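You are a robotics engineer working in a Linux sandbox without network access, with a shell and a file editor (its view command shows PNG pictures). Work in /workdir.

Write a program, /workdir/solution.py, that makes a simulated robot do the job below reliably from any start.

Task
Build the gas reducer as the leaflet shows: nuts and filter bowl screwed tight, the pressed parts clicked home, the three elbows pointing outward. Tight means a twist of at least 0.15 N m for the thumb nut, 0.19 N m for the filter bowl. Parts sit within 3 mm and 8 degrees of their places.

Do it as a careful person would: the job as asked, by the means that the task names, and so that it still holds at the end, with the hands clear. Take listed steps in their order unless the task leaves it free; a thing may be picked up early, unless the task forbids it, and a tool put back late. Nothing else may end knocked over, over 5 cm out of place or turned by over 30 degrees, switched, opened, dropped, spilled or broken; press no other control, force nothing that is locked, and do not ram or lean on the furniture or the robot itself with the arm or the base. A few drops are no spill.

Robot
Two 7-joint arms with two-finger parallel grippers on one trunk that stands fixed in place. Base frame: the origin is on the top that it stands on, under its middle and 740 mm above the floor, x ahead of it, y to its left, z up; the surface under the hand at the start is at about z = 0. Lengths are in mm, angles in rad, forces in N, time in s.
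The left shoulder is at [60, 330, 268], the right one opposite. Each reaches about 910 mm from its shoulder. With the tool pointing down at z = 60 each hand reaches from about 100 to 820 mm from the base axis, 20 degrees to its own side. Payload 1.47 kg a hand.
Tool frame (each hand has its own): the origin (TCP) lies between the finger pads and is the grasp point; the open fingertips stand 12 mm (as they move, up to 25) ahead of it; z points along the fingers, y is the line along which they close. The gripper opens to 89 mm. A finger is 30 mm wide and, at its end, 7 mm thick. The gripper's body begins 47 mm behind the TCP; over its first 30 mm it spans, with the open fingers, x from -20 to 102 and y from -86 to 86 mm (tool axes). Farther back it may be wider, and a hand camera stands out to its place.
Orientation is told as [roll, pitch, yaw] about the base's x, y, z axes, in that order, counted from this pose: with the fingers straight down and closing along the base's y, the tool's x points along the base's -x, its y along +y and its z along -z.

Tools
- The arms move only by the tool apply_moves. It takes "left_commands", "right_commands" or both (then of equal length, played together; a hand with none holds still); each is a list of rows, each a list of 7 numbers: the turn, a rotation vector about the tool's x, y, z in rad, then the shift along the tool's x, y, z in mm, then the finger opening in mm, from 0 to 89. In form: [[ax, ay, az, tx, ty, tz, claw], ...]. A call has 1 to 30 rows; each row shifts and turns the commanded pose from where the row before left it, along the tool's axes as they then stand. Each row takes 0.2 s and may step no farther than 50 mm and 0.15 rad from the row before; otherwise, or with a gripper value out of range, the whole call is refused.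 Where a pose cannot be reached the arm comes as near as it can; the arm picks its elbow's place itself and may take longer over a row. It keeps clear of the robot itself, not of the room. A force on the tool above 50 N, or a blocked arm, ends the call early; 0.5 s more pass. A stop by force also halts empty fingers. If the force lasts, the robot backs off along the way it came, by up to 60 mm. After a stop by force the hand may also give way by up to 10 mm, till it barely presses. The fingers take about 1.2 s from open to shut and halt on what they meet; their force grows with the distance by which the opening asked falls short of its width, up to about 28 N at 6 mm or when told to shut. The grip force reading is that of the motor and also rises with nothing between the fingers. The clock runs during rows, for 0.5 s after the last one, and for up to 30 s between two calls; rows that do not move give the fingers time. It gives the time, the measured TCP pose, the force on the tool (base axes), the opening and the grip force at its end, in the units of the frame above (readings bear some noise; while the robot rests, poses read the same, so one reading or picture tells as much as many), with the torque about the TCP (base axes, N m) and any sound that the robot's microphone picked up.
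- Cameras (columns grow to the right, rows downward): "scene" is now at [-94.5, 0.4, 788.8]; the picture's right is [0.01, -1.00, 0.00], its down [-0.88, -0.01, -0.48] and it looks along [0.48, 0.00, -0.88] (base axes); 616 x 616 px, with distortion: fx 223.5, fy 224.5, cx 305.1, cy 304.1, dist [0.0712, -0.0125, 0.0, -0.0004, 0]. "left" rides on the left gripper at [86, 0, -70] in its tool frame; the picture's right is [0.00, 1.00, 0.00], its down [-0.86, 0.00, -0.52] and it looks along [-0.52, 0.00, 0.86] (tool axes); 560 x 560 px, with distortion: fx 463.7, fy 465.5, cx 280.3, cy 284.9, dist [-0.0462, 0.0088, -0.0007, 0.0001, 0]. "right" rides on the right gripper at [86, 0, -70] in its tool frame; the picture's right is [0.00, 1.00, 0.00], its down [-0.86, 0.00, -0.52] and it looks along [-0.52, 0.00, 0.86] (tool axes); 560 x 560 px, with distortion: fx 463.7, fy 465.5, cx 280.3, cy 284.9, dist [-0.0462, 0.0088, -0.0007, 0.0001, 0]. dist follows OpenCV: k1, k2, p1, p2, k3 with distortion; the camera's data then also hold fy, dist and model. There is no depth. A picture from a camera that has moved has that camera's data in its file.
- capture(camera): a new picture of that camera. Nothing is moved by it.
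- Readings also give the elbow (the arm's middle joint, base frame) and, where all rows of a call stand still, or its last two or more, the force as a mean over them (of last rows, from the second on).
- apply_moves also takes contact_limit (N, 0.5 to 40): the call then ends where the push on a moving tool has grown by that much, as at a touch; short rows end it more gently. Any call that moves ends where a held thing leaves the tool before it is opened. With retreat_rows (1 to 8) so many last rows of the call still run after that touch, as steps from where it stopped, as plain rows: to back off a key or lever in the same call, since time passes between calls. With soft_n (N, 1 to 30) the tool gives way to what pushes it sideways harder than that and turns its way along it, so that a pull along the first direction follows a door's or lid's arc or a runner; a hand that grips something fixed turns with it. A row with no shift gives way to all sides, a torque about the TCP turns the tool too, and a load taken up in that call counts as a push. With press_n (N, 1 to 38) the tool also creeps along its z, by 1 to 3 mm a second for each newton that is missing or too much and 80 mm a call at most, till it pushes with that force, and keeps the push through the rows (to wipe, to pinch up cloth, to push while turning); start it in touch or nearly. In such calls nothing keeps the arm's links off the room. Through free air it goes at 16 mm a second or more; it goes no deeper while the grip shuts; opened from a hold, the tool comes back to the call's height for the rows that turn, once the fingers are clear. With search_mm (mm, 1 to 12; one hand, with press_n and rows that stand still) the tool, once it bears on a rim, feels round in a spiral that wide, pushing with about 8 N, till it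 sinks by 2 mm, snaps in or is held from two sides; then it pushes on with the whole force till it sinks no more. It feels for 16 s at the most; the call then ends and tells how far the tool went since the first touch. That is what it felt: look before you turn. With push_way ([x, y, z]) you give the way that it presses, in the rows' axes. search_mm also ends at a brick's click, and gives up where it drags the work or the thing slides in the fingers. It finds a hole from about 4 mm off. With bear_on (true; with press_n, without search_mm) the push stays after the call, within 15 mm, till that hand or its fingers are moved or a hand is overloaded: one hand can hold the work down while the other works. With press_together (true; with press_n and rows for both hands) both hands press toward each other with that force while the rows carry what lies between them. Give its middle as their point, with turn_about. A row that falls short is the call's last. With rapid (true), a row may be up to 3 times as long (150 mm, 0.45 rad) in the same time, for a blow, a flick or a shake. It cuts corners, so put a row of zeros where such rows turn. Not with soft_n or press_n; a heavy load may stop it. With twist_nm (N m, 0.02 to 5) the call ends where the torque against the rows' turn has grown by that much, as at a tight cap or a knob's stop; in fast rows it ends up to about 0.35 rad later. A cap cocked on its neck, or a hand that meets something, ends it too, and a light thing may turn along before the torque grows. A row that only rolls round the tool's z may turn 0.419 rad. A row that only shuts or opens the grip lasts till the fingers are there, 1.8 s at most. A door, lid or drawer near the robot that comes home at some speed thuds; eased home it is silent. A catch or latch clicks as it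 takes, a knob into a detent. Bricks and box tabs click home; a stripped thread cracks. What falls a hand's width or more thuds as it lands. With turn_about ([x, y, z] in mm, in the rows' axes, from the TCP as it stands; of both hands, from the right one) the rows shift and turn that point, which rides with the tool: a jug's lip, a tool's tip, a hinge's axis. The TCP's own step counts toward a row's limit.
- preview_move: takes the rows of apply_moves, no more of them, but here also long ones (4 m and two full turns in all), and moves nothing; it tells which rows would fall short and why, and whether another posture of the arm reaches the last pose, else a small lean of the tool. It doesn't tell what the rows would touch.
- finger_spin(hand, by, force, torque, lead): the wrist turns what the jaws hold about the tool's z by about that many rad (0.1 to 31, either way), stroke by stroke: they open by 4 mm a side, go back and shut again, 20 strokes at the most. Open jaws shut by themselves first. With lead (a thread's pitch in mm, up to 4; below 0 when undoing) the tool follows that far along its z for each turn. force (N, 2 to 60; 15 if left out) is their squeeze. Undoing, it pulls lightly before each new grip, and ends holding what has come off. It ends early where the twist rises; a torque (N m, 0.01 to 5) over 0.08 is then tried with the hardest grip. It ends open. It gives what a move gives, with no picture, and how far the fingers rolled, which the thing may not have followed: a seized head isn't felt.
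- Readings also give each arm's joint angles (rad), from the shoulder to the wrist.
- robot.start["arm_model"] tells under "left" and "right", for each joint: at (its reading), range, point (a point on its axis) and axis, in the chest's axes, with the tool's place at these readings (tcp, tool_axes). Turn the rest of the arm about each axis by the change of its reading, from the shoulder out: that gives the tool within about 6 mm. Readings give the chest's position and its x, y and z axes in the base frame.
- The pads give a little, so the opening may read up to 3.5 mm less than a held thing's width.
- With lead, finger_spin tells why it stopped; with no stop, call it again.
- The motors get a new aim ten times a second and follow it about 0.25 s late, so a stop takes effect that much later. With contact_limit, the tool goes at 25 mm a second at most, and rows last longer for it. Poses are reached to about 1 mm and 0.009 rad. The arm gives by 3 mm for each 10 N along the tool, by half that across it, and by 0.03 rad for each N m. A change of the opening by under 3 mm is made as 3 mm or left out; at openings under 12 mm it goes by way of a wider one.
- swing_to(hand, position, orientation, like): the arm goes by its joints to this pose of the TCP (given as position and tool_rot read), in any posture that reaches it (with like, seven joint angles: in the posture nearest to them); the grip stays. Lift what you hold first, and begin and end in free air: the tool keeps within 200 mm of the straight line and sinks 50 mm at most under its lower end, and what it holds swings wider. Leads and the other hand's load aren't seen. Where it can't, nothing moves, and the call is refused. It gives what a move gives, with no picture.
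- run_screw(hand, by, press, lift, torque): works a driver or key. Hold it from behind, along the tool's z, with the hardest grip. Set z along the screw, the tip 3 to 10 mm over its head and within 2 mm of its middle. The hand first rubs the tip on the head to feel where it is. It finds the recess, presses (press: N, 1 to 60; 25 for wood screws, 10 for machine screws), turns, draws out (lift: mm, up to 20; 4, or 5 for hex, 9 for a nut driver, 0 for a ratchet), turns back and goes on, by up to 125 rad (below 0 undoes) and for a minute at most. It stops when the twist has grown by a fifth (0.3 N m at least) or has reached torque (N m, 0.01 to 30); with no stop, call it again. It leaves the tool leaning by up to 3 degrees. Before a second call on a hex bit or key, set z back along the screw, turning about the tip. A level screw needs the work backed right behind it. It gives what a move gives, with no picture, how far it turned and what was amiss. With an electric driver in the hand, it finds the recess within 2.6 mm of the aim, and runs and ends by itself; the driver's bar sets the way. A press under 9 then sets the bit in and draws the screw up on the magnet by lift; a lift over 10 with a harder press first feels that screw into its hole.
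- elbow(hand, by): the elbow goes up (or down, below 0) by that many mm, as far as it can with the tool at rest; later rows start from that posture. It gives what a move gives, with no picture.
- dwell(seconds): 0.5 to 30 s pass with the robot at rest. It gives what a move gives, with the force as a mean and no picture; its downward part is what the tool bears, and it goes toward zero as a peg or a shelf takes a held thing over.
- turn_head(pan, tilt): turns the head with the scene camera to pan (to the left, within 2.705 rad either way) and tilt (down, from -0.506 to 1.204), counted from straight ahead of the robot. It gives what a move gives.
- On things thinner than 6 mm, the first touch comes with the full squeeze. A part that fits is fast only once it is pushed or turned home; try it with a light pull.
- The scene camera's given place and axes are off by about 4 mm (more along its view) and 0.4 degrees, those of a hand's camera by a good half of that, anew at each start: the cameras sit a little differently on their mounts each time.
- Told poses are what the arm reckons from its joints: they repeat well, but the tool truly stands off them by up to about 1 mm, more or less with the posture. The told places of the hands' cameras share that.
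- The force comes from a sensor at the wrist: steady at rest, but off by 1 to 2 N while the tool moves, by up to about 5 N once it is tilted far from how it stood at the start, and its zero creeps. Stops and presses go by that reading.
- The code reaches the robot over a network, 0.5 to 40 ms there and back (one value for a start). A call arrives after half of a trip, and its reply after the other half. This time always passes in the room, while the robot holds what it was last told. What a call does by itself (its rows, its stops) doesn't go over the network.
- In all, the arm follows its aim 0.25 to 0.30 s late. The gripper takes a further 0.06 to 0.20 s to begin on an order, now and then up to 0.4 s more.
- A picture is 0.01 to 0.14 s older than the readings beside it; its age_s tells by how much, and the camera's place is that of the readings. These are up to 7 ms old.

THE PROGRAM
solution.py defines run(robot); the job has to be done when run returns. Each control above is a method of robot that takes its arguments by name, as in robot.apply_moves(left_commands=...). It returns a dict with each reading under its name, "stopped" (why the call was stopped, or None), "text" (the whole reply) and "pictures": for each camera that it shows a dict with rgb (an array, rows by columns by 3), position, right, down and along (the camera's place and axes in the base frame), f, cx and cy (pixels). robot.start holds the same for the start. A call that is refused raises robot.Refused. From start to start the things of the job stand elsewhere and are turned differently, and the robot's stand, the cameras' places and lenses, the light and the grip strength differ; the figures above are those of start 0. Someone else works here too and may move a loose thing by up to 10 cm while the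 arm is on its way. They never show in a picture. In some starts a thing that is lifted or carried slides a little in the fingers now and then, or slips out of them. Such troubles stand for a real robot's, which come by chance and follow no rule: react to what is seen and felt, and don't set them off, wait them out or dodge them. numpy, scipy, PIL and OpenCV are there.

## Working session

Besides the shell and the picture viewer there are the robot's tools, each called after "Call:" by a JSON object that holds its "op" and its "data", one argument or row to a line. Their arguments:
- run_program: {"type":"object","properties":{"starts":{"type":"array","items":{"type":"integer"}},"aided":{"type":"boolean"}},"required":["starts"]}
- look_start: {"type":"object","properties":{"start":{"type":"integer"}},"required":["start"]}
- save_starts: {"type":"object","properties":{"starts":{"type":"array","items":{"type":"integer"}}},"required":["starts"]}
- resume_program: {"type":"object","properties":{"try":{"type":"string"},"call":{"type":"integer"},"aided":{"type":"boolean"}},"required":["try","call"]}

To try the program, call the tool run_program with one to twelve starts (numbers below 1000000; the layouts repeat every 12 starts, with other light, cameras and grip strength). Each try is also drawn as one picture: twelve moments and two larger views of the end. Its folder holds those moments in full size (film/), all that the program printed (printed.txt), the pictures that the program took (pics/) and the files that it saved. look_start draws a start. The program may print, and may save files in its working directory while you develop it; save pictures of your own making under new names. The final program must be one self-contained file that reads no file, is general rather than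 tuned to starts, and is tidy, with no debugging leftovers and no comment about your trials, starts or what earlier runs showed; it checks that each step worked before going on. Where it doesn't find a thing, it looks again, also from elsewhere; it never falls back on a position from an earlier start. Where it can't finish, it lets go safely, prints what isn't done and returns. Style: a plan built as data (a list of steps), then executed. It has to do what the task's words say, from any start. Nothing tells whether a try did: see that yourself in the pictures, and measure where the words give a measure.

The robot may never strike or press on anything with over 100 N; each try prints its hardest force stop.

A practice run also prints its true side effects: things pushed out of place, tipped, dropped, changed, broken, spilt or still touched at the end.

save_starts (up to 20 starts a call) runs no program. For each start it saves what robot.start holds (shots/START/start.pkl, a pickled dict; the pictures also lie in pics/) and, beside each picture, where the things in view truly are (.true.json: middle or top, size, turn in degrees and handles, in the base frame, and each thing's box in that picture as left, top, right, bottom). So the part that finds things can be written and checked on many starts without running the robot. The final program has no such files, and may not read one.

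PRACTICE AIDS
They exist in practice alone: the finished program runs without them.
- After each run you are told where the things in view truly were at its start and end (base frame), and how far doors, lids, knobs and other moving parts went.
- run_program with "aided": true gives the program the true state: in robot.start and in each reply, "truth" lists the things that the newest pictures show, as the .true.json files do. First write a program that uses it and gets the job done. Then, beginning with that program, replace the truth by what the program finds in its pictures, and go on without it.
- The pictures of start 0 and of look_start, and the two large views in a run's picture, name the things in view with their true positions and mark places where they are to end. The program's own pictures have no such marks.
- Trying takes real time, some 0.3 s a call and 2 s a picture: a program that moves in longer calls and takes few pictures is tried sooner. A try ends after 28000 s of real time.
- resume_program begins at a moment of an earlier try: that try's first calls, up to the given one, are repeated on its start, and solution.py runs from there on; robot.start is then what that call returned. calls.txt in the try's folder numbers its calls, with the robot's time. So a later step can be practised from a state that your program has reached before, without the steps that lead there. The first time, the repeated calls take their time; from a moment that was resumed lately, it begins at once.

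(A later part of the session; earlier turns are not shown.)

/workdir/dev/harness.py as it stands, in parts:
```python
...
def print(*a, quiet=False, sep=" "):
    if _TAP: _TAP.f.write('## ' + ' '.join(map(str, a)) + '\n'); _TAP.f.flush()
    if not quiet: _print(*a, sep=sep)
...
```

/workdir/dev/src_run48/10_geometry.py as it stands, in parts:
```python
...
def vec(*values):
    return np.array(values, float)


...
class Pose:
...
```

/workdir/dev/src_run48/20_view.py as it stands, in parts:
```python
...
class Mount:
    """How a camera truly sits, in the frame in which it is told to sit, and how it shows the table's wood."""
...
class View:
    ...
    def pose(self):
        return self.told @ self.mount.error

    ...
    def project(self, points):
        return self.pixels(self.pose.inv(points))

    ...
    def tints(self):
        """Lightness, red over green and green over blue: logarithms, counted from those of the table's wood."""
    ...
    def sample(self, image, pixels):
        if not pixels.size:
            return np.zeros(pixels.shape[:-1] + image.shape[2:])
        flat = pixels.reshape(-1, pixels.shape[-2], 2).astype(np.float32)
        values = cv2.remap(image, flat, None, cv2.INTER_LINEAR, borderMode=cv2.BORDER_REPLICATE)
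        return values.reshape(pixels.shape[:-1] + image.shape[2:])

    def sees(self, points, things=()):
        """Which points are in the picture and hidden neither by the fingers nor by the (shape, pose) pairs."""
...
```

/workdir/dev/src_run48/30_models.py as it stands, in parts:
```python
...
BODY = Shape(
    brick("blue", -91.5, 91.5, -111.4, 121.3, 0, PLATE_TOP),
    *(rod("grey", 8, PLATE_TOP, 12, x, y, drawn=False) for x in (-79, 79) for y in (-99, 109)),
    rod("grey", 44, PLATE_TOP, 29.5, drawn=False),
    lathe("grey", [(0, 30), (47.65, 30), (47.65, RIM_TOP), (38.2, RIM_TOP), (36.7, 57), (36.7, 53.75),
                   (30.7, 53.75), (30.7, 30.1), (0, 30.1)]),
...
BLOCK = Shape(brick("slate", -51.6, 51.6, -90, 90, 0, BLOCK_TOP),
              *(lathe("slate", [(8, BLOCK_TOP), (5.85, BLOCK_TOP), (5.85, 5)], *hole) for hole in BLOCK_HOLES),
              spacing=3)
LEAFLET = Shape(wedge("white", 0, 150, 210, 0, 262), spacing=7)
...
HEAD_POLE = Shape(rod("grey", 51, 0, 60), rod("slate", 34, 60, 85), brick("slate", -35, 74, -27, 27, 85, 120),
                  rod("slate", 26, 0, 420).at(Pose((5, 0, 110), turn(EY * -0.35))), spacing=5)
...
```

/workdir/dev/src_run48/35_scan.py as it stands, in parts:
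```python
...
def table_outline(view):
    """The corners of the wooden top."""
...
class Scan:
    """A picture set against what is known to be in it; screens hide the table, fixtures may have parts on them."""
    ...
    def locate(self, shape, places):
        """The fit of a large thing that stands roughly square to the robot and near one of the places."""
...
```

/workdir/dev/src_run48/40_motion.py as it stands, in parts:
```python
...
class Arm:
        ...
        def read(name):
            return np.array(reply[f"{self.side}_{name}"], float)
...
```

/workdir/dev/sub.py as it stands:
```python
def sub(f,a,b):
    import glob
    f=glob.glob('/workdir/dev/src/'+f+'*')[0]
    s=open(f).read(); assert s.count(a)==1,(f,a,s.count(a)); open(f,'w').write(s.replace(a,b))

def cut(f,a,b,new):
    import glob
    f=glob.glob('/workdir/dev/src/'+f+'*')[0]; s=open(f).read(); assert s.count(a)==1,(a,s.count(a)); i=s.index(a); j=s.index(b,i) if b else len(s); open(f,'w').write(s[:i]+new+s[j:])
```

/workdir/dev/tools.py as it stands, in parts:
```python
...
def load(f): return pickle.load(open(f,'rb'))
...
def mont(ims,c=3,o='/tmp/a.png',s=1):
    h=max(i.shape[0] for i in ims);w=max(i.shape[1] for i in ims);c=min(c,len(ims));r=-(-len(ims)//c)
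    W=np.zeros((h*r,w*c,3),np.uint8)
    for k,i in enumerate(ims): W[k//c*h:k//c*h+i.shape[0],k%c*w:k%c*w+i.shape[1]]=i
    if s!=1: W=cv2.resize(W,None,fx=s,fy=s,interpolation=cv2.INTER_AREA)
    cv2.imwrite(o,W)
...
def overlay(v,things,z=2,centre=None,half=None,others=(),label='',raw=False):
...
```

```bash
cd /workdir && python3 -c "
import cv2,numpy as np
F=['000','007','009','011']
I=[cv2.imread(f'runs/048_start123/pics/{f}_scene.png') for f in F]
cv2.imwrite('/tmp/m.png',np.vstack([np.hstack(I[:2]),np.hstack(I[2:])]))"; cat dev/src/20_view*; cat dev/tools.py
```

```text
# ---------------------------------------------------------------- pictures

LENS_PLACE = vec(86, 0, -70)
LENS_WAY = unit(vec(-0.52, 0, 0.86))
LENS_TILT = angle_between(LENS_WAY, EZ)
TONES = np.array([(1 / 3, 1 / 3, 1 / 3), (1.5, -1.5, 0), (0.5, 0.5, -1)], np.float32)  # lightness, red, yellow

# Each colour runs from shade to glare through these tints (see View.tints).
COLOURS = {
    "wood": [(-1.1, 0.02, 0.03), (0, 0, 0), (0.25, -0.02, -0.03)],
    "brass": [(-1.9, 0.25, 0.6), (-1, 0.22, 0.85), (-0.6, 0.07, 0.48), (0.2, 0.05, 0.44), (0.45, -0.13, 0.2),
              (0.55, -0.16, -0.2)],
    "bronze": [(-1.6, 0.04, 0.25), (-0.8, 0.04, 0.31), (-0.2, 0.03, 0.27)],
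    "yellow": [(-0.5, 0.1, 1.2), (0, 0.06, 1.1), (0.1, 0.05, 0.8), (0.3, 0, 0.5)],
    "green": [(-1.2, -0.45, 0.1), (-0.4, -0.66, 0.12), (0, -0.4, -0.08)],
    "red": [(-1.3, 0.6, -0.15), (-0.7, 0.8, -0.12), (-0.6, 0.6, -0.18), (-0.2, 0.4, -0.2)],
    "orange": [(-1.3, 0.5, 0.5), (-0.8, 0.33, 0.2), (0.1, 0.3, 0.18), (0.4, 0.08, 0.06), (0.5, -0.14, -0.14)],
    "blue": [(-1.7, -0.35, -0.5), (-0.7, -0.52, -0.65), (-0.6, -0.36, -0.48), (-0.1, -0.3, -0.42)],
    "grey": [(-0.9, -0.14, -0.23), (0.55, -0.17, -0.26)],
    "steel": [(-1.1, 0.02, 0.03), (0, 0, 0), (0.55, -0.17, -0.26), (-0.9, -0.14, -0.23)],  # may mirror the wood
    "black": [(-2.1, -0.1, -0.17), (-0.7, -0.15, -0.27)],
    "slate": [(-1.4, -0.16, -0.26), (-0.3, -0.19, -0.3)],
    "white": [(-0.2, -0.13, -0.19), (0.5, -0.14, -0.22)],
}
TINT_SPREAD, TINT_LEAST, TINT_MOST = vec(0.36, 0.06, 0.09), vec(-2.6, -1, -0.9), vec(1, 1.2, 1.7)


def tint_cells(tints):
    cells = (np.clip(tints, TINT_LEAST, TINT_MOST) - TINT_LEAST) * (3 / TINT_SPREAD)
    return tuple(np.moveaxis(cells.round().astype(np.int16), -1, 0))


@lru_cache(maxsize=None)
def likeness_table(colour):
    line = np.array(COLOURS[colour], float)
    elsewhere = np.ones(np.add(tint_cells(TINT_MOST), 1), bool)
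    elsewhere[tint_cells(spread(line[:-1], line[1:], 0.01)[0])] = False
    return np.exp(-(ndimage.distance_transform_edt(elsewhere) / 5) ** 3).astype(np.float32)


def viewpoint(target, distance, yaw, tilt=LENS_TILT):
    """The tool pose from which the hand's camera has the target in the middle of its picture."""
    R = attitude(yaw, tilt)
    return Pose(target - R @ (LENS_PLACE + LENS_WAY * distance), R)


@dataclass
class Mount:
    """How a camera truly sits, in the frame in which it is told to sit, and how it shows the table's wood."""
    error: Pose = field(default_factory=Pose)
    wood: tuple = (5.0, 0.16, 0.28)


class View:
    def __init__(self, picture, mount, tool=None, opening=None):
        self.rgb = np.ascontiguousarray(picture["rgb"], np.uint8)
        u, _, v = np.linalg.svd(np.array([picture[name] for name in ("right", "down", "along")], float).T)
        self.told = Pose(picture["position"], u @ v)
        self.focal = vec(picture["f"], picture.get("fy", picture["f"]))
        self.centre = vec(picture["cx"], picture["cy"])
        self.dist = np.array(picture.get("dist", np.zeros(5)), float)
        self.size = vec(*self.rgb.shape[1::-1])
        self.mount, self.tool, self.opening = mount, tool, opening

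    @property
    def pose(self):
        return self.told @ self.mount.error

    def within(self, frame):
        """The same picture, with its camera placed in another frame."""
        view = copy.copy(self)
        view.told, view.tool = frame.inv @ self.told, frame.inv @ self.tool
        return view

    def pixels(self, local):
        depth = np.maximum(local[..., 2], 1.0)
        x, y = np.clip(local[..., 0] / depth, -1.6, 1.6), np.clip(local[..., 1] / depth, -1.6, 1.6)
        k1, k2, p1, p2, k3 = self.dist
        r = x * x + y * y
        gain = 1 + r * (k1 + r * (k2 + r * k3))
        bent = (x * gain + 2 * p1 * x * y + p2 * (r + 2 * x * x), y * gain + p1 * (r + 2 * y * y) + 2 * p2 * x * y)
        return np.stack(bent, -1) * self.focal + self.centre

    def project(self, points):
        return self.pixels(self.pose.inv(points))

    def rays(self, pixels):
        ideal = (np.asarray(pixels, float).reshape(-1, 1, 2) - self.centre) / self.focal
        flat = cv2.undistortPoints(ideal, np.eye(3), self.dist)[:, 0]
        return unit(np.c_[flat, np.ones(len(flat))]) @ self.pose.R.T

    def on_level(self, pixels, height=0.0):
        rays, eye = self.rays(pixels), self.pose.p
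        return eye + rays * ((height - eye[2]) / np.minimum(rays[:, 2:], -1e-3))

    @cached_property
    def soft(self):
        return cv2.GaussianBlur(self.rgb.astype(np.float32), (0, 0), 0.6)

    @cached_property
    def tints(self):
        """Lightness, red over green and green over blue: logarithms, counted from those of the table's wood."""
        red, green, blue = np.log(cv2.GaussianBlur(self.soft, (0, 0), 0.6) + 8).transpose(2, 0, 1)
        tints = np.dstack([green, red - green, green - blue])
        wooden = (np.abs(tints - (5.0, 0.16, 0.28)) < (0.7, 0.1, 0.1)).all(2)
        if wooden.mean() > 0.08:
            self.mount.wood = np.median(tints[wooden], axis=0)
        return tint_cells(tints - self.mount.wood)

    def likeness(self, colour):
        return likeness_table(colour)[self.tints]

    def covered(self, pieces, margin):
        """A mask of the pixels within the margin of any of the (piece, pose) pairs."""
        mask = np.zeros(self.rgb.shape[:2], np.uint8)
        for piece, pose in pieces:
            local = (self.pose.inv @ pose)(piece.dots)
            local = local[(np.abs(local[:, :2]) < 1.6 * local[:, 2:]).all(1)]
            if len(local) > 2:
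                cv2.fillConvexPoly(mask, cv2.convexHull(self.pixels(local).round().astype(np.int32)), 1)
        return cv2.dilate(mask, np.ones((2 * margin + 1,) * 2)) > 0

    @property
    def fingers(self):
        return [(finger_shape(round(self.opening * 2) / 2, 0.9), self.tool)] if self.tool else []

    def sample(self, image, pixels):
        if not pixels.size:
            return np.zeros(pixels.shape[:-1] + image.shape[2:])
        flat = pixels.reshape(-1, pixels.shape[-2], 2).astype(np.float32)
        values = cv2.remap(image, flat, None, cv2.INTER_LINEAR, borderMode=cv2.BORDER_REPLICATE)
        return values.reshape(pixels.shape[:-1] + image.shape[2:])

    def sees(self, points, things=()):
        """Which points are in the picture and hidden neither by the fingers nor by the (shape, pose) pairs."""
        pixels = self.project(points)
        seen = ((pixels > 3) & (pixels < self.size - 4)).all(1) & (self.pose.inv(points)[:, 2] > 20)
        for shape, pose in [*things, *self.fingers]:
            back = pose.inv
            seen[seen] = ~shape.hides(back(self.pose.p), back(points[seen]))
        return seen

    def patches(self, shape, pose, others):
        """The pixel, the index of the colour and the apparent area of each patch of the shape that shows."""
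        points, normals, colours, areas = shape.patches
        areas = areas * (unit(pose.inv(self.pose.p) - points) * normals).sum(1)
        shown = areas > 0
        shown[shown] = self.sees(pose(points[shown]), [(shape, pose), *others])
        return self.project(pose(points[shown])), colours[shown], areas[shown]

    def share(self, colour, shape, pose, others):
        """How much of where the shape should show has this colour."""
        pixels, _, areas = self.patches(shape, pose, others)
        return float(self.sample(self.likeness(colour), pixels) @ areas / max(areas.sum(), 1))

    def contour(self, shape, pose, others=()):
        """The indices of the shape's edge points that show as an outline or a crease."""
        sight = unit(pose.inv(self.pose.p) - shape.points)
        left, right = (sight * shape.left).sum(1) > 0, (sight * shape.right).sum(1) > 0
        picks = np.flatnonzero((left != right) | (shape.sharp & left))
        return picks[self.sees(pose(shape.points[picks]), [(shape, pose), *others])]

    def edge_profiles(self, points, ways, reach):
        """The strength of the picture's edges across each projected edge point, in steps of half a pixel."""
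        pixels = self.project(points)
        along = self.project(points + ways * 0.1) - pixels
        scale = np.linalg.norm(along, axis=1) * 10
        along = unit(along)
        across = along[:, ::-1] * (-1, 1)
        offsets = np.arange(-round(reach * 2) - 2, round(reach * 2) + 3) / 2
        lines = pixels[:, None] + across[:, None] * offsets[:, None]
        rgb = sum(self.sample(self.soft, lines + along[:, None] * s) for s in (-1.3, 0, 1.3)) / 3
        level = ndimage.uniform_filter1d(rgb, 15, axis=1, mode="nearest")[:, 1:-1] + 18
        change = ((rgb[:, 2:] - rgb[:, :-2]) / level) @ TONES.T
        return pixels, across, scale, offsets[1:-1], np.linalg.norm(change, axis=2)

    def match(self, shape, pose, picks, reach):
        """Pairs the picked edge points with the likeliest edge of the picture within reach."""
        points = shape.points[picks]
        pixels, across, scale, offsets, strength = self.edge_profiles(pose(points), shape.ways[picks] @ pose.R.T, reach)
        before, here, after = strength[:, :-2], strength[:, 1:-1], strength[:, 2:]
        liking = np.sqrt(here) * ((here >= before) & (here > after)) * np.exp(-(offsets[1:-1] / reach) ** 2)
        rows, best = np.arange(len(points)), liking.argmax(1)
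        a, b, c = before[rows, best], here[rows, best], after[rows, best]
        shift = offsets[1:-1][best] + np.clip(0.25 * (a - c) / np.minimum(a - 2 * b + c, -1e-9), -0.25, 0.25)
        trust = np.clip((b - 0.015) / 0.06, 0, 1) * (liking[rows, best] > 0)
        return Matches(self, points, pixels + across * shift[:, None], across, trust, shape.lengths[picks] * scale)


@dataclass
class Matches:
    view: View
    points: np.ndarray
    pixels: np.ndarray
    across: np.ndarray
    trust: np.ndarray
    lengths: np.ndarray

    def misses(self, pose, error):
        local = ((self.view.pose @ error).inv @ pose)(self.points)
        return ((self.view.pixels(local) - self.pixels) * self.across).sum(1)


@dataclass
class Fit:
    pose: Pose
    score: float
    shown: float


def best_fit(fits):
    return max(fits, key=lambda found: found.score)


def fit(shape, pose, views, freedom, reaches=(8, 5, 3, 2), others=(), axes=None, pivot=None, mount=None):
    """Lays the shape's edges on those of the pictures.

    freedom is how far the pose is expected to be off: three shifts along the axes and three turns about the pivot.
    With mount, that camera's place on the hand is corrected as well. The score is the share of edges found.
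    """
    axes = np.eye(3) if axes is None else axes
    pivot = shape.middle if pivot is None else pivot
    sigma = np.r_[freedom, (3, 3, 3, 0.005, 0.005, 0.005) if mount else np.zeros(6)]
    free = np.flatnonzero(sigma)
    total = np.zeros(len(free))

    def moved(step):
        d = np.zeros(12)
        d[free] = step * sigma[free]
        there = pose.turned(axes @ d[3:6], pose(pivot)).shifted(axes @ d[:3])
        return there, Pose(d[6:9], turn(d[9:]))

    def misses(step):
        return np.concatenate([m.misses(*moved(step)) for m in matches])

    for reach in reaches:
        picks = [view.contour(shape, pose, others) for view in views]
        if sum(map(len, picks)) < 6:
            return Fit(pose, 0.0, 0.0)
        for _ in range(2):
            matches = [view.match(shape, pose, pick, reach) for view, pick in zip(views, picks)]
            trust, lengths = (np.concatenate([getattr(m, name) for m in matches]) for name in ("trust", "lengths"))
            step = np.zeros(len(free))
            left = miss = misses(step)
            if not len(free):
                break
            J = np.stack([misses(row * 1e-3) - miss for row in np.eye(len(free))], 1) / 1e-3
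            for _ in range(4):
                weight = 0.1 * trust * lengths / (1 + (left / (0.3 * reach)) ** 2) ** 2
                step = -np.linalg.solve((J.T * weight) @ J + np.eye(len(free)), (J.T * weight) @ miss + total)
                left = miss + J @ step
            total += step
            pose, error = moved(step)
            if mount:
                mount.error = mount.error @ error
    return Fit(pose, float((trust * lengths * np.exp(-(left / 1.4) ** 2)).sum() / lengths.sum()), float(lengths.sum()))


import glob,pickle,sys,os,json,time
for _f in sorted(glob.glob('/workdir/dev/src/*.py')): exec(compile(open(_f).read(),_f,'exec'))
np.set_printoptions(precision=2,suppress=True,linewidth=170)
def load(f): return pickle.load(open(f,'rb'))
def campose(d):
    U,_,V=np.linalg.svd(np.array([d['right'],d['down'],d['along']]).T); return Pose(d['position'],U@V)
def Kof(d): return np.array([[d['f'],0,d['cx']],[0,d['fy'],d['cy']],[0,0,1]])
def proj(d,P,corr=None):
    C=campose(d) if corr is None else campose(d)@corr
    X=C.inv(np.reshape(P,(-1,3)));x,y=X[:,0]/X[:,2],X[:,1]/X[:,2];k1,k2,p1,p2,k3=d['dist'];r=x*x+y*y;g=1+r*(k1+r*(k2+r*k3))
    return np.c_[d['f']*(x*g+2*p1*x*y+p2*(r+2*x*x))+d['cx'],d['fy']*(y*g+p1*(r+2*y*y)+2*p2*x*y)+d['cy']]
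def ortho(d,o,ex,ey,xr,yr,s=6,step=10,corr=None,gamma=1,label=''):
    xs=np.arange(xr[0],xr[1],1/s);ys=np.arange(yr[1],yr[0],-1/s);X,Y=np.meshgrid(xs,ys)
    uv=proj(d,o+X[...,None]*ex+Y[...,None]*ey,corr).reshape(*X.shape,2).astype(np.float32)
    im=cv2.remap(np.ascontiguousarray(d['rgb'][...,::-1]),uv[...,0],uv[...,1],cv2.INTER_CUBIC)
    im=(255*(im/255.)**gamma).astype(np.uint8);ov=im.copy()
    for x in np.arange(np.ceil(xr[0]/step)*step,xr[1],step): c=int(round((x-xr[0])*s));cv2.line(ov,(c,0),(c,9999),(255,255,0),1)
    for y in np.arange(np.ceil(yr[0]/step)*step,yr[1],step): c=int(round((yr[1]-y)*s));cv2.line(ov,(0,c),(9999,c),(255,255,0),1)
    im=cv2.addWeighted(im,.7,ov,.3,0)
    for x in np.arange(np.ceil(xr[0]/step)*step,xr[1],step): cv2.putText(im,'%g'%x,(int((x-xr[0])*s)+1,im.shape[0]-3),0,.38,(0,0,255),1)
    for y in np.arange(np.ceil(yr[0]/step)*step,yr[1],step): cv2.putText(im,'%g'%y,(1,int((yr[1]-y)*s)-1),0,.38,(0,0,255),1)
    cv2.putText(im,label,(40,14),0,.5,(0,255,255),1)
    return im
def mont(ims,c=3,o='/tmp/a.png',s=1):
    h=max(i.shape[0] for i in ims);w=max(i.shape[1] for i in ims);c=min(c,len(ims));r=-(-len(ims)//c)
    W=np.zeros((h*r,w*c,3),np.uint8)
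    for k,i in enumerate(ims): W[k//c*h:k//c*h+i.shape[0],k%c*w:k%c*w+i.shape[1]]=i
    if s!=1: W=cv2.resize(W,None,fx=s,fy=s,interpolation=cv2.INTER_AREA)
    cv2.imwrite(o,W)
def toolpose(st,h): return Pose(st[h+'_position'],Rotation.from_euler('xyz',st[h+'_tool_rot']).as_matrix()@DOWN)
def rundir(n,start=None):
    return sorted(glob.glob(f'/workdir/runs/{int(n):03d}_start{"*" if start is None else start}'))[0]
class Run:
    def __init__(s,n,start=None):
        s.dir=rundir(n,start); s.shots=load(s.dir+'/shots.pkl')
        s.files=sorted((f for f in glob.glob(s.dir+'/pics/*.png') if not os.path.basename(f).startswith('000_')),key=lambda f:int(os.path.basename(f).split('_')[0]))
        s.files=s.files[len(s.files)-len(s.shots):]
        s.mounts={h:Mount() for h in('left','right','scene')}
        for sh in s.shots:
            if 'mount' in sh: s.mounts[sh['cam']].error=Pose(*sh['mount']);s.mounts[sh['cam']].zoom=sh.get('zoom',1)
    def pic(s,i):
        d=json.load(open(s.files[i][:-3]+'json'));d['rgb']=cv2.imread(s.files[i])[...,::-1];return d
    def view(s,i):
        sh=s.shots[i];v=View(s.pic(i),s.mounts[sh['cam']],Pose(*sh['tool']) if 'tool' in sh else None,sh.get('opening'));v.index=i;v.truth=sh['truth'];return v
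    def show(s,idx,c=4,sc=.7,o='/tmp/a.png',crop=None,z=1):
        ims=[]
        for i in idx:
            im=cv2.imread(s.files[i])
            if s.shots[i]['cam']!='scene': im=im[::-1,::-1]
            if crop: im=im[crop[1]:crop[3],crop[0]:crop[2]]
            im=cv2.resize(np.ascontiguousarray(im),None,fx=sc,fy=sc,interpolation=cv2.INTER_AREA if sc<1 else cv2.INTER_CUBIC)
            cv2.putText(im,f"{i} {s.shots[i].get('by','')}",(3,14),0,.5,(0,255,255),1);ims.append(im)
        mont(ims,c,o)
def overlay(v,things,z=2,centre=None,half=None,others=(),label='',raw=False):
    im=v.rgb[...,::-1]
    o=np.zeros(2)
    if centre is not None:
        c=v.project(np.array([centre]))[0];o=np.round(c-half);im=cv2.warpAffine(im,np.array([[1,0,-o[0]],[0,1,-o[1]]]),(2*half,2*half))
    im=cv2.resize(np.ascontiguousarray(im),None,fx=z,fy=z,interpolation=cv2.INTER_CUBIC)
    im=(255*(im/255.)**.8).astype(np.uint8)
    for k,(sh,po) in enumerate([] if raw else things):
        i=v.contour(sh,po,[t for j,t in enumerate(things) if j!=k]+list(others))
        for u in ((v.project(po(sh.points[i]))-o+.5)*z-.5).round().astype(int):
            if 0<=u[0]<im.shape[1] and 0<=u[1]<im.shape[0]: im[u[1]:u[1]+1+(z>1),u[0]:u[0]+1+(z>1)]=[(0,255,0),(255,0,255),(255,255,0)][k%3]
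    if v.tool: im=np.ascontiguousarray(im[::-1,::-1])
    cv2.putText(im,label,(3,14),0,.45,(0,0,0),3);cv2.putText(im,label,(3,14),0,.45,(0,255,255),1)
    return im
def vortho(r,i,*a,**k):
    m=r.mounts[r.shots[i]['cam']];d=r.pic(i);return ortho(d,*a,corr=m.error,**k)
def fitparams(make,par,groups,free,reaches=(4,3,2,2),prior=.02):
    """groups: list of (views,pose,others). Fits the named shape parameters."""
    global spread
    par=dict(par);sp=spread
    for reach in reaches:
        log=[]
        def rec(a,b,s):
            p,o,l=sp(a,b,s);log.append((o,((p-a[o])*(b-a)[o]).sum(1)/((b-a)[o]**2).sum(1),l));return p,o,l
        spread=rec;sh=make(**par)
        D=[]
        for k in free:
            it=iter(log)
            def rep(a,b,s):
                o,t,l=next(it);return a[o]+(b-a)[o]*t[:,None],o,l
            spread=rep;D.append((make(**{**par,k:par[k]+.01}).points-sh.points)/.01)
        spread=sp;Js=[];rs=[];ws=[]
        for views,pose,others in groups:
            for v in views:
                i=v.contour(sh,pose,others);m=v.match(sh,pose,i,reach);r=m.misses(pose,Pose());P=m.points;J=[]
                for d in D: m.points=P+d[i]*.01;J.append((m.misses(pose,Pose())-r)/.01)
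                Js.append(np.array(J).T);rs.append(r);ws.append(m.trust*m.lengths)
        J=np.vstack(Js);r=np.concatenate(rs);w0=np.concatenate(ws);left=r
        for _ in range(4):
            w=w0/(1+(left/(.35*reach))**2)**2;st=-np.linalg.solve((J.T*w)@J+np.eye(len(free))*prior*100,(J.T*w)@r);left=r+J@st
        for k,s in zip(free,st): par[k]=round(par[k]+float(s),2)
    return par
def cal0(r):
    B,M=load('/workdir/dev/cal0z.pkl')
    for h in M: r.mounts[h].error=Pose(*M[h][:2])
    return r
KN={k.name:k for k in list(globals().values()) if isinstance(k,Kind)};KN['reducer cover']=COVER
def truths(r):
    T=[]
    for sh in r.shots:
        for t in sh['truth'] or []:
            if not any(t['name']==u['name'] and norm(np.subtract(t['centre'],u['centre']))<5 for u in T): T.append(t)
    return T
class FakeRobot:
    class Refused(Exception): pass
    def __init__(s,start): s.start=start
def jobof(n,start):
    S=load(rundir(n,start)+'/state.pkl');j=Job(FakeRobot(S['start']));j.outline=S['outline']
    j.fixtures={globals()[k]:Pose(*v) for k,v in S['fixtures'].items()}
    j.loose=[Part(KN[k],Pose(*p),{KN[k]:1.},w) for k,p,w in S['loose']];return j
def near(r,xy,lo=0,hi=9999,n=4,name=None):
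    c=[]
    for i,sh in enumerate(r.shots):
        if 'tool' in sh and lo<=i<=hi:
            T=Pose(*sh['tool']); d=np.subtract(xy,T(LENS_PLACE))
            if angle_between(d,T.R@LENS_WAY)<0.4: c.append((round(norm(d)),i))
    return sorted(c)[:n]
def after(run,st,text,k=0):
    import re
    L=open(rundir(run,st)+'/log.txt').read().split(text)[k+1]
    return int(re.search(r'-> #(\d+)',L).group(1))
```

View /tmp/m.png

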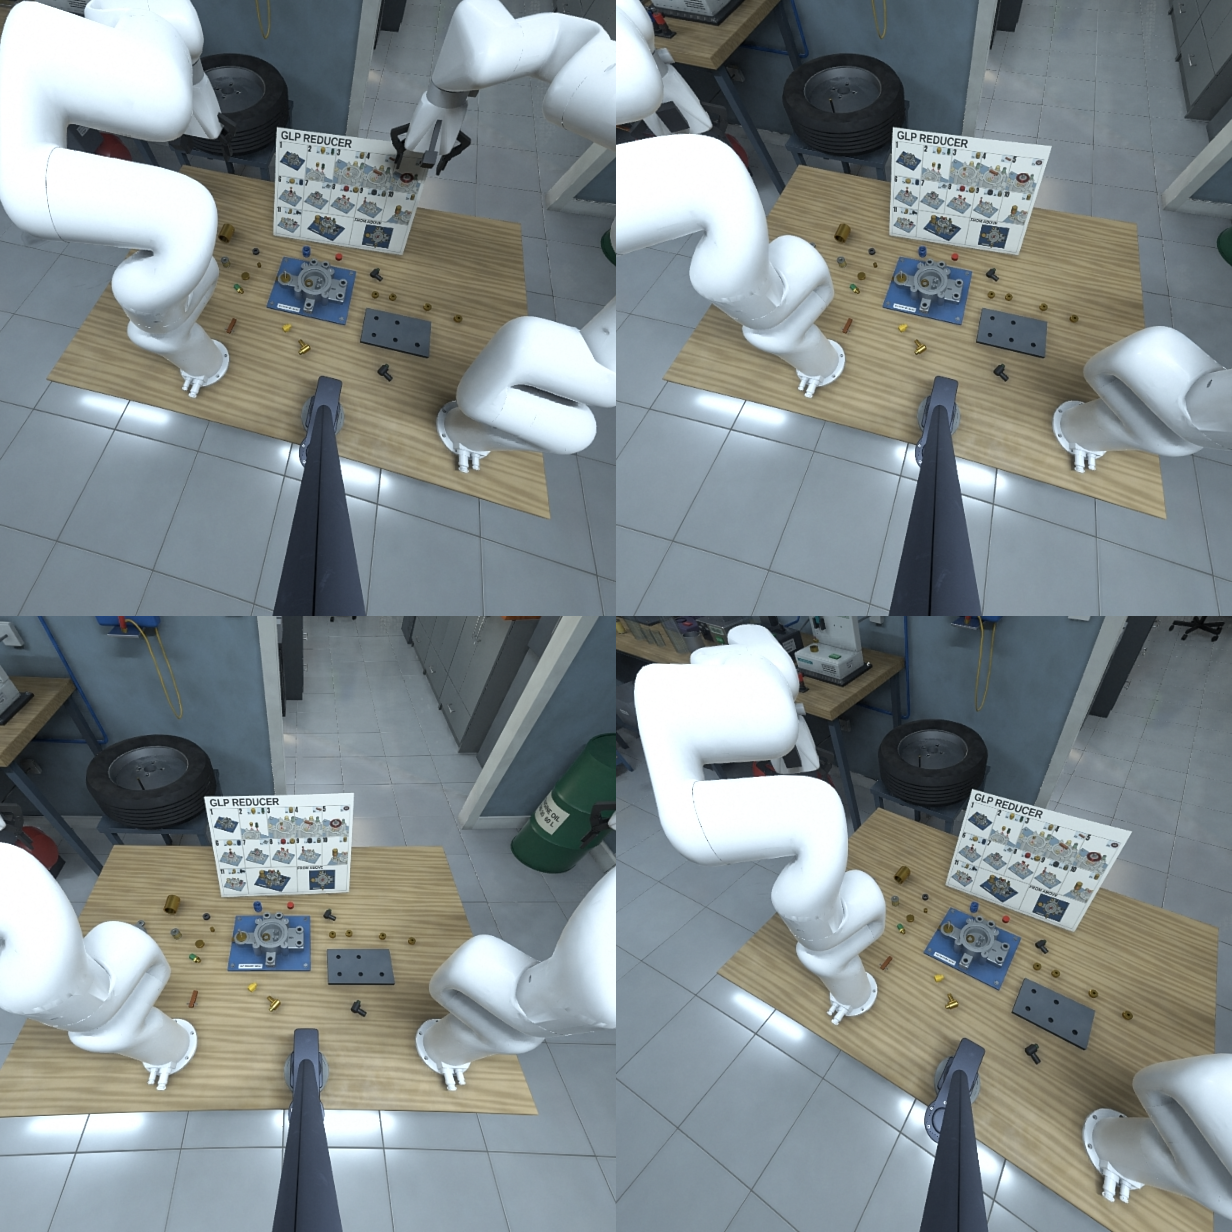

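```bash
cd /workdir && cat > /tmp/t.py <<'EOF'
exec(open('/workdir/dev/tools.py').read())
def dbg(*a): pass
ims=[]
for f in ['007','009','011','013']:
    f=f'/workdir/runs/048_start123/pics/{f}_scene.png'
    d=json.load(open(f[:-3]+'json'));d['rgb']=cv2.imread(f)[...,::-1]; v=View(d,Mount()); o=table_outline(v)
    print('wood',v.mount.wood, o.ravel())
    fx={}
    for name,shape, rows in (('body',BODY, (220, 420)), ('leaf',LEAFLET, (480, 660)), ('block',BLOCK, (220, 420))):
        scan=Scan(v,o,[(HEAD_POLE,Pose())]+list(fx.items()))
        found = scan.locate(shape, [vec(x, y, shape.half[2]) for x in rows for y in range(-500, 501, 200)])
        print(name,found.pose.p,round(found.pose.yaw,3),round(found.score,2),round(found.shown))
        fx[shape]=found.pose
    ims.append(overlay(v,list(fx.items()),2,vec(400,50,0),150))
mont(ims,2)
EOF
python3 /tmp/t.py; grep -n "LEAFLET" -A8 dev/src/30_models.py | head -40
```

```text
37:LEAFLET = Shape(wedge("white", 0, 150, 210, 0, 262), spacing=7)
38-
39-ARM_FOOT = Shape(rod("white", 66, 0, 15), rod("white", 52, 15, 200), rod("white", 95, 200, 330),
40-                 brick("white", -95, 0, -25, 25, 0, 60), spacing=6)
41-# The robot keeps its hands out of these two: the room round each arm's foot, and round the other arm's shoulder.
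42-FOOT_ZONE = Shape(*ARM_FOOT.pieces[::3], rod("white", 68, 100, 330),
43-                  lathe("white", [(50, 0), (62, 17), (69.5, 35), (71.5, 52), (71.5, 86), (68, 108), (60, 125)], 13, 0),
44-                  spacing=3)
45-SHOULDER_ZONE = Shape(lathe("white", [(68, 170), (112, 215), (112, 320), (68, 365)]), spacing=6)Traceback (most recent call last):
  File "/tmp/t.py", line 7, in <module>
    print('wood',v.mount.wood, o.ravel())
                               ^^^^^^^
AttributeError: 'NoneType' object has no attribute 'ravel'
```

View /tmp/a.png

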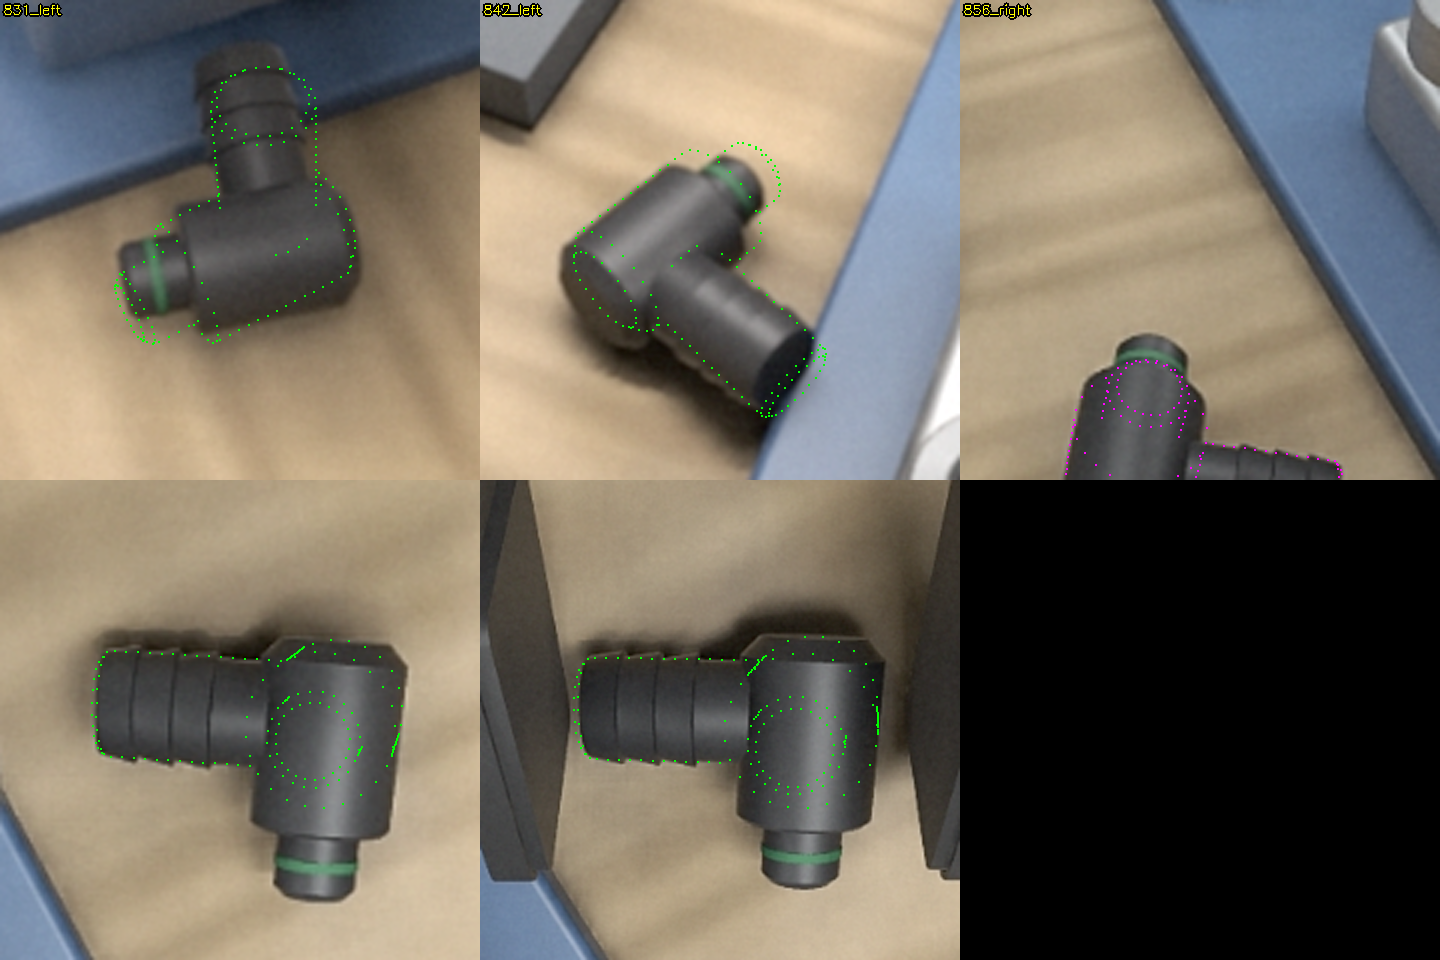

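```bash
cd /workdir && cat > dev/woods.py <<'EOF'
exec(open('/workdir/dev/tools.py').read())
import re
def dbg(*a): pass
def startpics():
    out={}
    for f in glob.glob('/workdir/runs/*/pics/000_*.png')+glob.glob('/workdir/shots/*/pics/000_*.png'):
        s=int(re.search(r'(?:start|shots/)(\d+)',f).group(1)); out[s,f.split('_')[-1][:-4]]=f
    return out
def pic(f):
    d=json.load(open(f[:-3]+'json'));d['rgb']=cv2.imread(f)[...,::-1]; return d
def logs(v):
    r,g,b=np.log(cv2.GaussianBlur(v.soft,(0,0),.6)+8).transpose(2,0,1); return np.dstack([g,r-g,g-b])
if __name__=='__main__':
    R={}
    for (s,c),f in sorted(startpics().items()):
        try: v=View(pic(f),Mount())
        except Exception as e: continue
        t=logs(v)
        g=np.stack(np.meshgrid(np.arange(60,560,10),np.arange(-400,450,10),0.),-1).reshape(-1,3)
        g=g[v.sees(g)]; x=v.sample(t,v.project(g)); x=x[(x[:,1]+x[:,2]>.17)]
        if len(x)>30: R[s,c]=np.median(x,0)
    for c in('scene','left','right'):
        A=np.array([r for k,r in R.items() if k[1]==c]); print(c,len(A)); print(np.percentile(A,[0,2,10,50,90,98,100],axis=0).T)
    print({k:v for k,v in R.items() if k[0]==123})
EOF
python3 dev/woods.py; ls shots | wc -l; df -h /workdir | tail -1
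```

```text
scene 65
[[4.64 4.65 4.7  4.83 4.91 5.03 5.05]
 [0.06 0.08 0.1  0.14 0.18 0.2  0.24]
 [0.21 0.23 0.24 0.28 0.33 0.36 0.37]]
left 63
[[3.8  4.82 4.91 5.03 5.14 5.16 5.17]
 [0.06 0.09 0.11 0.14 0.17 0.18 0.19]
 [0.12 0.21 0.23 0.28 0.33 0.34 0.36]]
right 65
[[4.74 4.84 4.92 5.01 5.08 5.13 5.15]
 [0.07 0.08 0.11 0.14 0.17 0.2  0.22]
 [0.21 0.21 0.23 0.28 0.32 0.35 0.35]]
{(123, 'left'): array([5.03, 0.11, 0.22], dtype=float32), (123, 'right'): array([5.14, 0.11, 0.21], dtype=float32), (123, 'scene'): array([4.81, 0.06, 0.21], dtype=float32)}
12
/dev/vda        252G  5.6G   76G   7% /
```

```bash
cd /workdir && cat > /tmp/ed.py <<'EOF'
exec(open('/workdir/dev/sub.py').read())
sub('20', '''        tints = np.dstack([green, red - green, green - blue])
        wooden = (np.abs(tints - (5.0, 0.16, 0.28)) < (0.7, 0.1, 0.1)).all(2)
        if wooden.mean() > 0.08:
            self.mount.wood = np.median(tints[wooden], axis=0)
''', '''        tints = np.dstack([green, red - green, green - blue])
        samples, wood = tints[::2, ::2].reshape(-1, 3), USUAL_WOOD
        for leeway in (0.13, 0.1, 0.1):
            wooden = (np.abs(samples - wood) < (0.7, leeway, leeway)).all(1)
            wood = np.median(samples[wooden], axis=0) if wooden.any() else wood
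        if wooden.mean() > 0.08 and wood[2] > 0.5 * USUAL_WOOD[2]:
            self.mount.wood = wood
''')
sub('20', '''    wood: tuple = (5.0, 0.16, 0.28)''', '''    wood: tuple = USUAL_WOOD''')
sub('20', '''TINT_SPREAD, TINT_LEAST, TINT_MOST =''', '''USUAL_WOOD = (5.0, 0.14, 0.28)  # the table's own tint, to a camera with no colour cast
TINT_SPREAD, TINT_LEAST, TINT_MOST =''')
EOF
python3 /tmp/ed.py; nproc; ls -d runs/*/pics | wc -l; ls runs/048_start12*/pics/*.png | wc -l
```

```text
2
60
1623
```

Call:
{"op": "save_starts", "data": {
  "starts": [1000,1001,1002,1003,1004,1005,1006,1007,1008,1009,1010,1011,1012,1013,1014,1015,1016,1017,1018,1019]
}}

```text
shots/1000: start.pkl, pics/000_scene.true.json, pics/000_right.true.json, pics/000_left.true.json
shots/1001: start.pkl, pics/000_scene.true.json, pics/000_right.true.json, pics/000_left.true.json
shots/1002: start.pkl, pics/000_scene.true.json, pics/000_right.true.json, pics/000_left.true.json
shots/1003: start.pkl, pics/000_scene.true.json, pics/000_right.true.json, pics/000_left.true.json
shots/1004: start.pkl, pics/000_scene.true.json, pics/000_right.true.json, pics/000_left.true.json
shots/1005: start.pkl, pics/000_scene.true.json, pics/000_right.true.json, pics/000_left.true.json
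shots/1006: start.pkl, pics/000_scene.true.json, pics/000_right.true.json, pics/000_left.true.json
shots/1007: start.pkl, pics/000_scene.true.json, pics/000_right.true.json, pics/000_left.true.json
shots/1008: start.pkl, pics/000_scene.true.json, pics/000_right.true.json, pics/000_left.true.json
shots/1009: start.pkl, pics/000_scene.true.json, pics/000_right.true.json, pics/000_left.true.json
shots/1010: start.pkl, pics/000_scene.true.json, pics/000_right.true.json, pics/000_left.true.json
shots/1011: start.pkl, pics/000_scene.true.json, pics/000_right.true.json, pics/000_left.true.json
shots/1012: start.pkl, pics/000_scene.true.json, pics/000_right.true.json, pics/000_left.true.json
shots/1013: start.pkl, pics/000_scene.true.json, pics/000_right.true.json, pics/000_left.true.json
shots/1014: start.pkl, pics/000_scene.true.json, pics/000_right.true.json, pics/000_left.true.json
shots/1015: start.pkl, pics/000_scene.true.json, pics/000_right.true.json, pics/000_left.true.json
shots/1016: start.pkl, pics/000_scene.true.json, pics/000_right.true.json, pics/000_left.true.json
shots/1017: start.pkl, pics/000_scene.true.json, pics/000_right.true.json, pics/000_left.true.json
shots/1018: start.pkl, pics/000_scene.true.json, pics/000_right.true.json, pics/000_left.true.json
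shots/1019: start.pkl, pics/000_scene.true.json, pics/000_right.true.json, pics/000_left.true.json
```

```bash
cd /workdir && cat > /tmp/t1.py <<'EOF'
__name__='x'; exec(open('/workdir/dev/woods.py').read())
def old(t):
    w=(np.abs(t-(5.0,.16,.28))<(.7,.1,.1)).all(2)
    return np.median(t[w],0) if w.mean()>.08 else None
for D in sorted(glob.glob('/workdir/runs/048_*')):
    for c in('left','right'):
        N=[];O=[]
        for f in sorted(glob.glob(D+f'/pics/*_{c}.png')):
            m=Mount(); m.wood=np.array([9.,9,9]); v=View(pic(f),m); v.tints
            o=old(logs(v))
            if m.wood[0]<8: N.append(m.wood)
            if o is not None: O.append(o)
        if N and O:
            N=np.array(N);O=np.array(O);n=np.median(N,0);o=np.median(O,0)
            print(D[-3:],c[0],len(N),len(O),n,'new',(N-n).min(0),(N-n).max(0),'old',(O-n).min(0),(O-n).max(0))
EOF
python3 /tmp/t1.py
```

```text
120 l 47 47 [5.08 0.13 0.27] new [-0.28 -0.01 -0.04] [0.15 0.01 0.02] old [-0.27 -0.01 -0.02] [0.14 0.01 0.02]
120 r 114 114 [5.02 0.14 0.27] new [-0.54 -0.01 -0.04] [0.22 0.01 0.02] old [-0.49 -0.01 -0.03] [0.22 0.01 0.02]
121 l 146 143 [5.1  0.1  0.19] new [-0.79 -0.01 -0.04] [0.24 0.01 0.03] old [-0.67 -0.   -0.  ] [0.25 0.01 0.03]
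121 r 58 58 [4.98 0.12 0.2 ] new [-0.37 -0.01 -0.02] [0.26 0.01 0.03] old [-0.25 -0.   -0.01] [0.22 0.01 0.03]
122 l 80 80 [5.1  0.16 0.26] new [-0.84 -0.01 -0.03] [0.14 0.02 0.03] old [-0.28 -0.01 -0.03] [0.14 0.01 0.02]
122 r 65 65 [4.87 0.17 0.27] new [-0.28 -0.01 -0.03] [0.25 0.02 0.02] old [-0.23 -0.01 -0.03] [0.25 0.02 0.02]
123 l 1 1 [4.95 0.11 0.23] new [0. 0. 0.] [0. 0. 0.] old [0. 0. 0.] [0. 0. 0.]
123 r 1 1 [5.03 0.11 0.24] new [0. 0. 0.] [0. 0. 0.] old [-0.  0.  0.] [-0.  0.  0.]
124 l 131 131 [5.08 0.11 0.25] new [-0.46 -0.03 -0.08] [0.18 0.02 0.05] old [-0.41 -0.01 -0.04] [0.18 0.02 0.05]
124 r 43 43 [5.02 0.11 0.25] new [-0.22 -0.01 -0.02] [0.2  0.01 0.03] old [-0.19 -0.01 -0.02] [0.2  0.01 0.03]
125 l 95 95 [5.01 0.14 0.27] new [-0.72 -0.02 -0.05] [0.21 0.01 0.02] old [-0.42 -0.01 -0.03] [0.21 0.01 0.02]
125 r 56 56 [4.94 0.17 0.29] new [-0.6  -0.01 -0.02] [0.22 0.01 0.03] old [-0.52 -0.01 -0.02] [0.22 0.01 0.03]
126 l 51 51 [5.05 0.14 0.29] new [-0.29 -0.02 -0.05] [0.12 0.02 0.02] old [-0.29 -0.02 -0.04] [0.12 0.02 0.02]
126 r 100 99 [4.85 0.14 0.25] new [-0.5  -0.05 -0.09] [0.29 0.02 0.02] old [-0.46 -0.01 -0.04] [0.29 0.02 0.02]
127 l 125 125 [5.03 0.12 0.29] new [-0.44 -0.02 -0.06] [0.19 0.01 0.02] old [-0.34 -0.01 -0.04] [0.19 0.01 0.02]
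127 r 132 132 [4.94 0.14 0.29] new [-0.73 -0.03 -0.07] [0.29 0.01 0.03] old [-0.36 -0.02 -0.05] [0.28 0.01 0.03]
128 l 114 114 [5.07 0.13 0.25] new [-0.57 -0.01 -0.04] [0.21 0.02 0.04] old [-0.55 -0.01 -0.03] [0.22 0.02 0.04]
128 r 36 36 [4.99 0.12 0.23] new [-0.54 -0.01 -0.02] [0.14 0.01 0.02] old [-0.27 -0.01 -0.02] [0.14 0.01 0.02]
129 l 100 100 [5.04 0.11 0.24] new [-0.85 -0.02 -0.07] [0.17 0.02 0.05] old [-0.3  -0.01 -0.03] [0.16 0.02 0.05]
129 r 105 105 [5.03 0.16 0.26] new [-0.58 -0.01 -0.02] [0.19 0.03 0.03] old [-0.41 -0.01 -0.02] [0.19 0.03 0.03]
130 l 98 98 [5.14 0.15 0.29] new [-0.46 -0.02 -0.04] [0.14 0.01 0.03] old [-0.42 -0.01 -0.04] [0.14 0.01 0.03]
130 r 98 98 [4.88 0.12 0.3 ] new [-0.59 -0.01 -0.02] [0.23 0.01 0.02] old [-0.27 -0.01 -0.02] [0.23 0.01 0.02]
131 l 139 139 [5.14 0.15 0.24] new [-0.45 -0.01 -0.04] [0.17 0.03 0.05] old [-0.44 -0.01 -0.02] [0.16 0.03 0.05]
131 r 82 82 [4.93 0.14 0.23] new [-0.66 -0.01 -0.03] [0.21 0.01 0.03] old [-0.35 -0.01 -0.03] [0.21 0.01 0.03]
```

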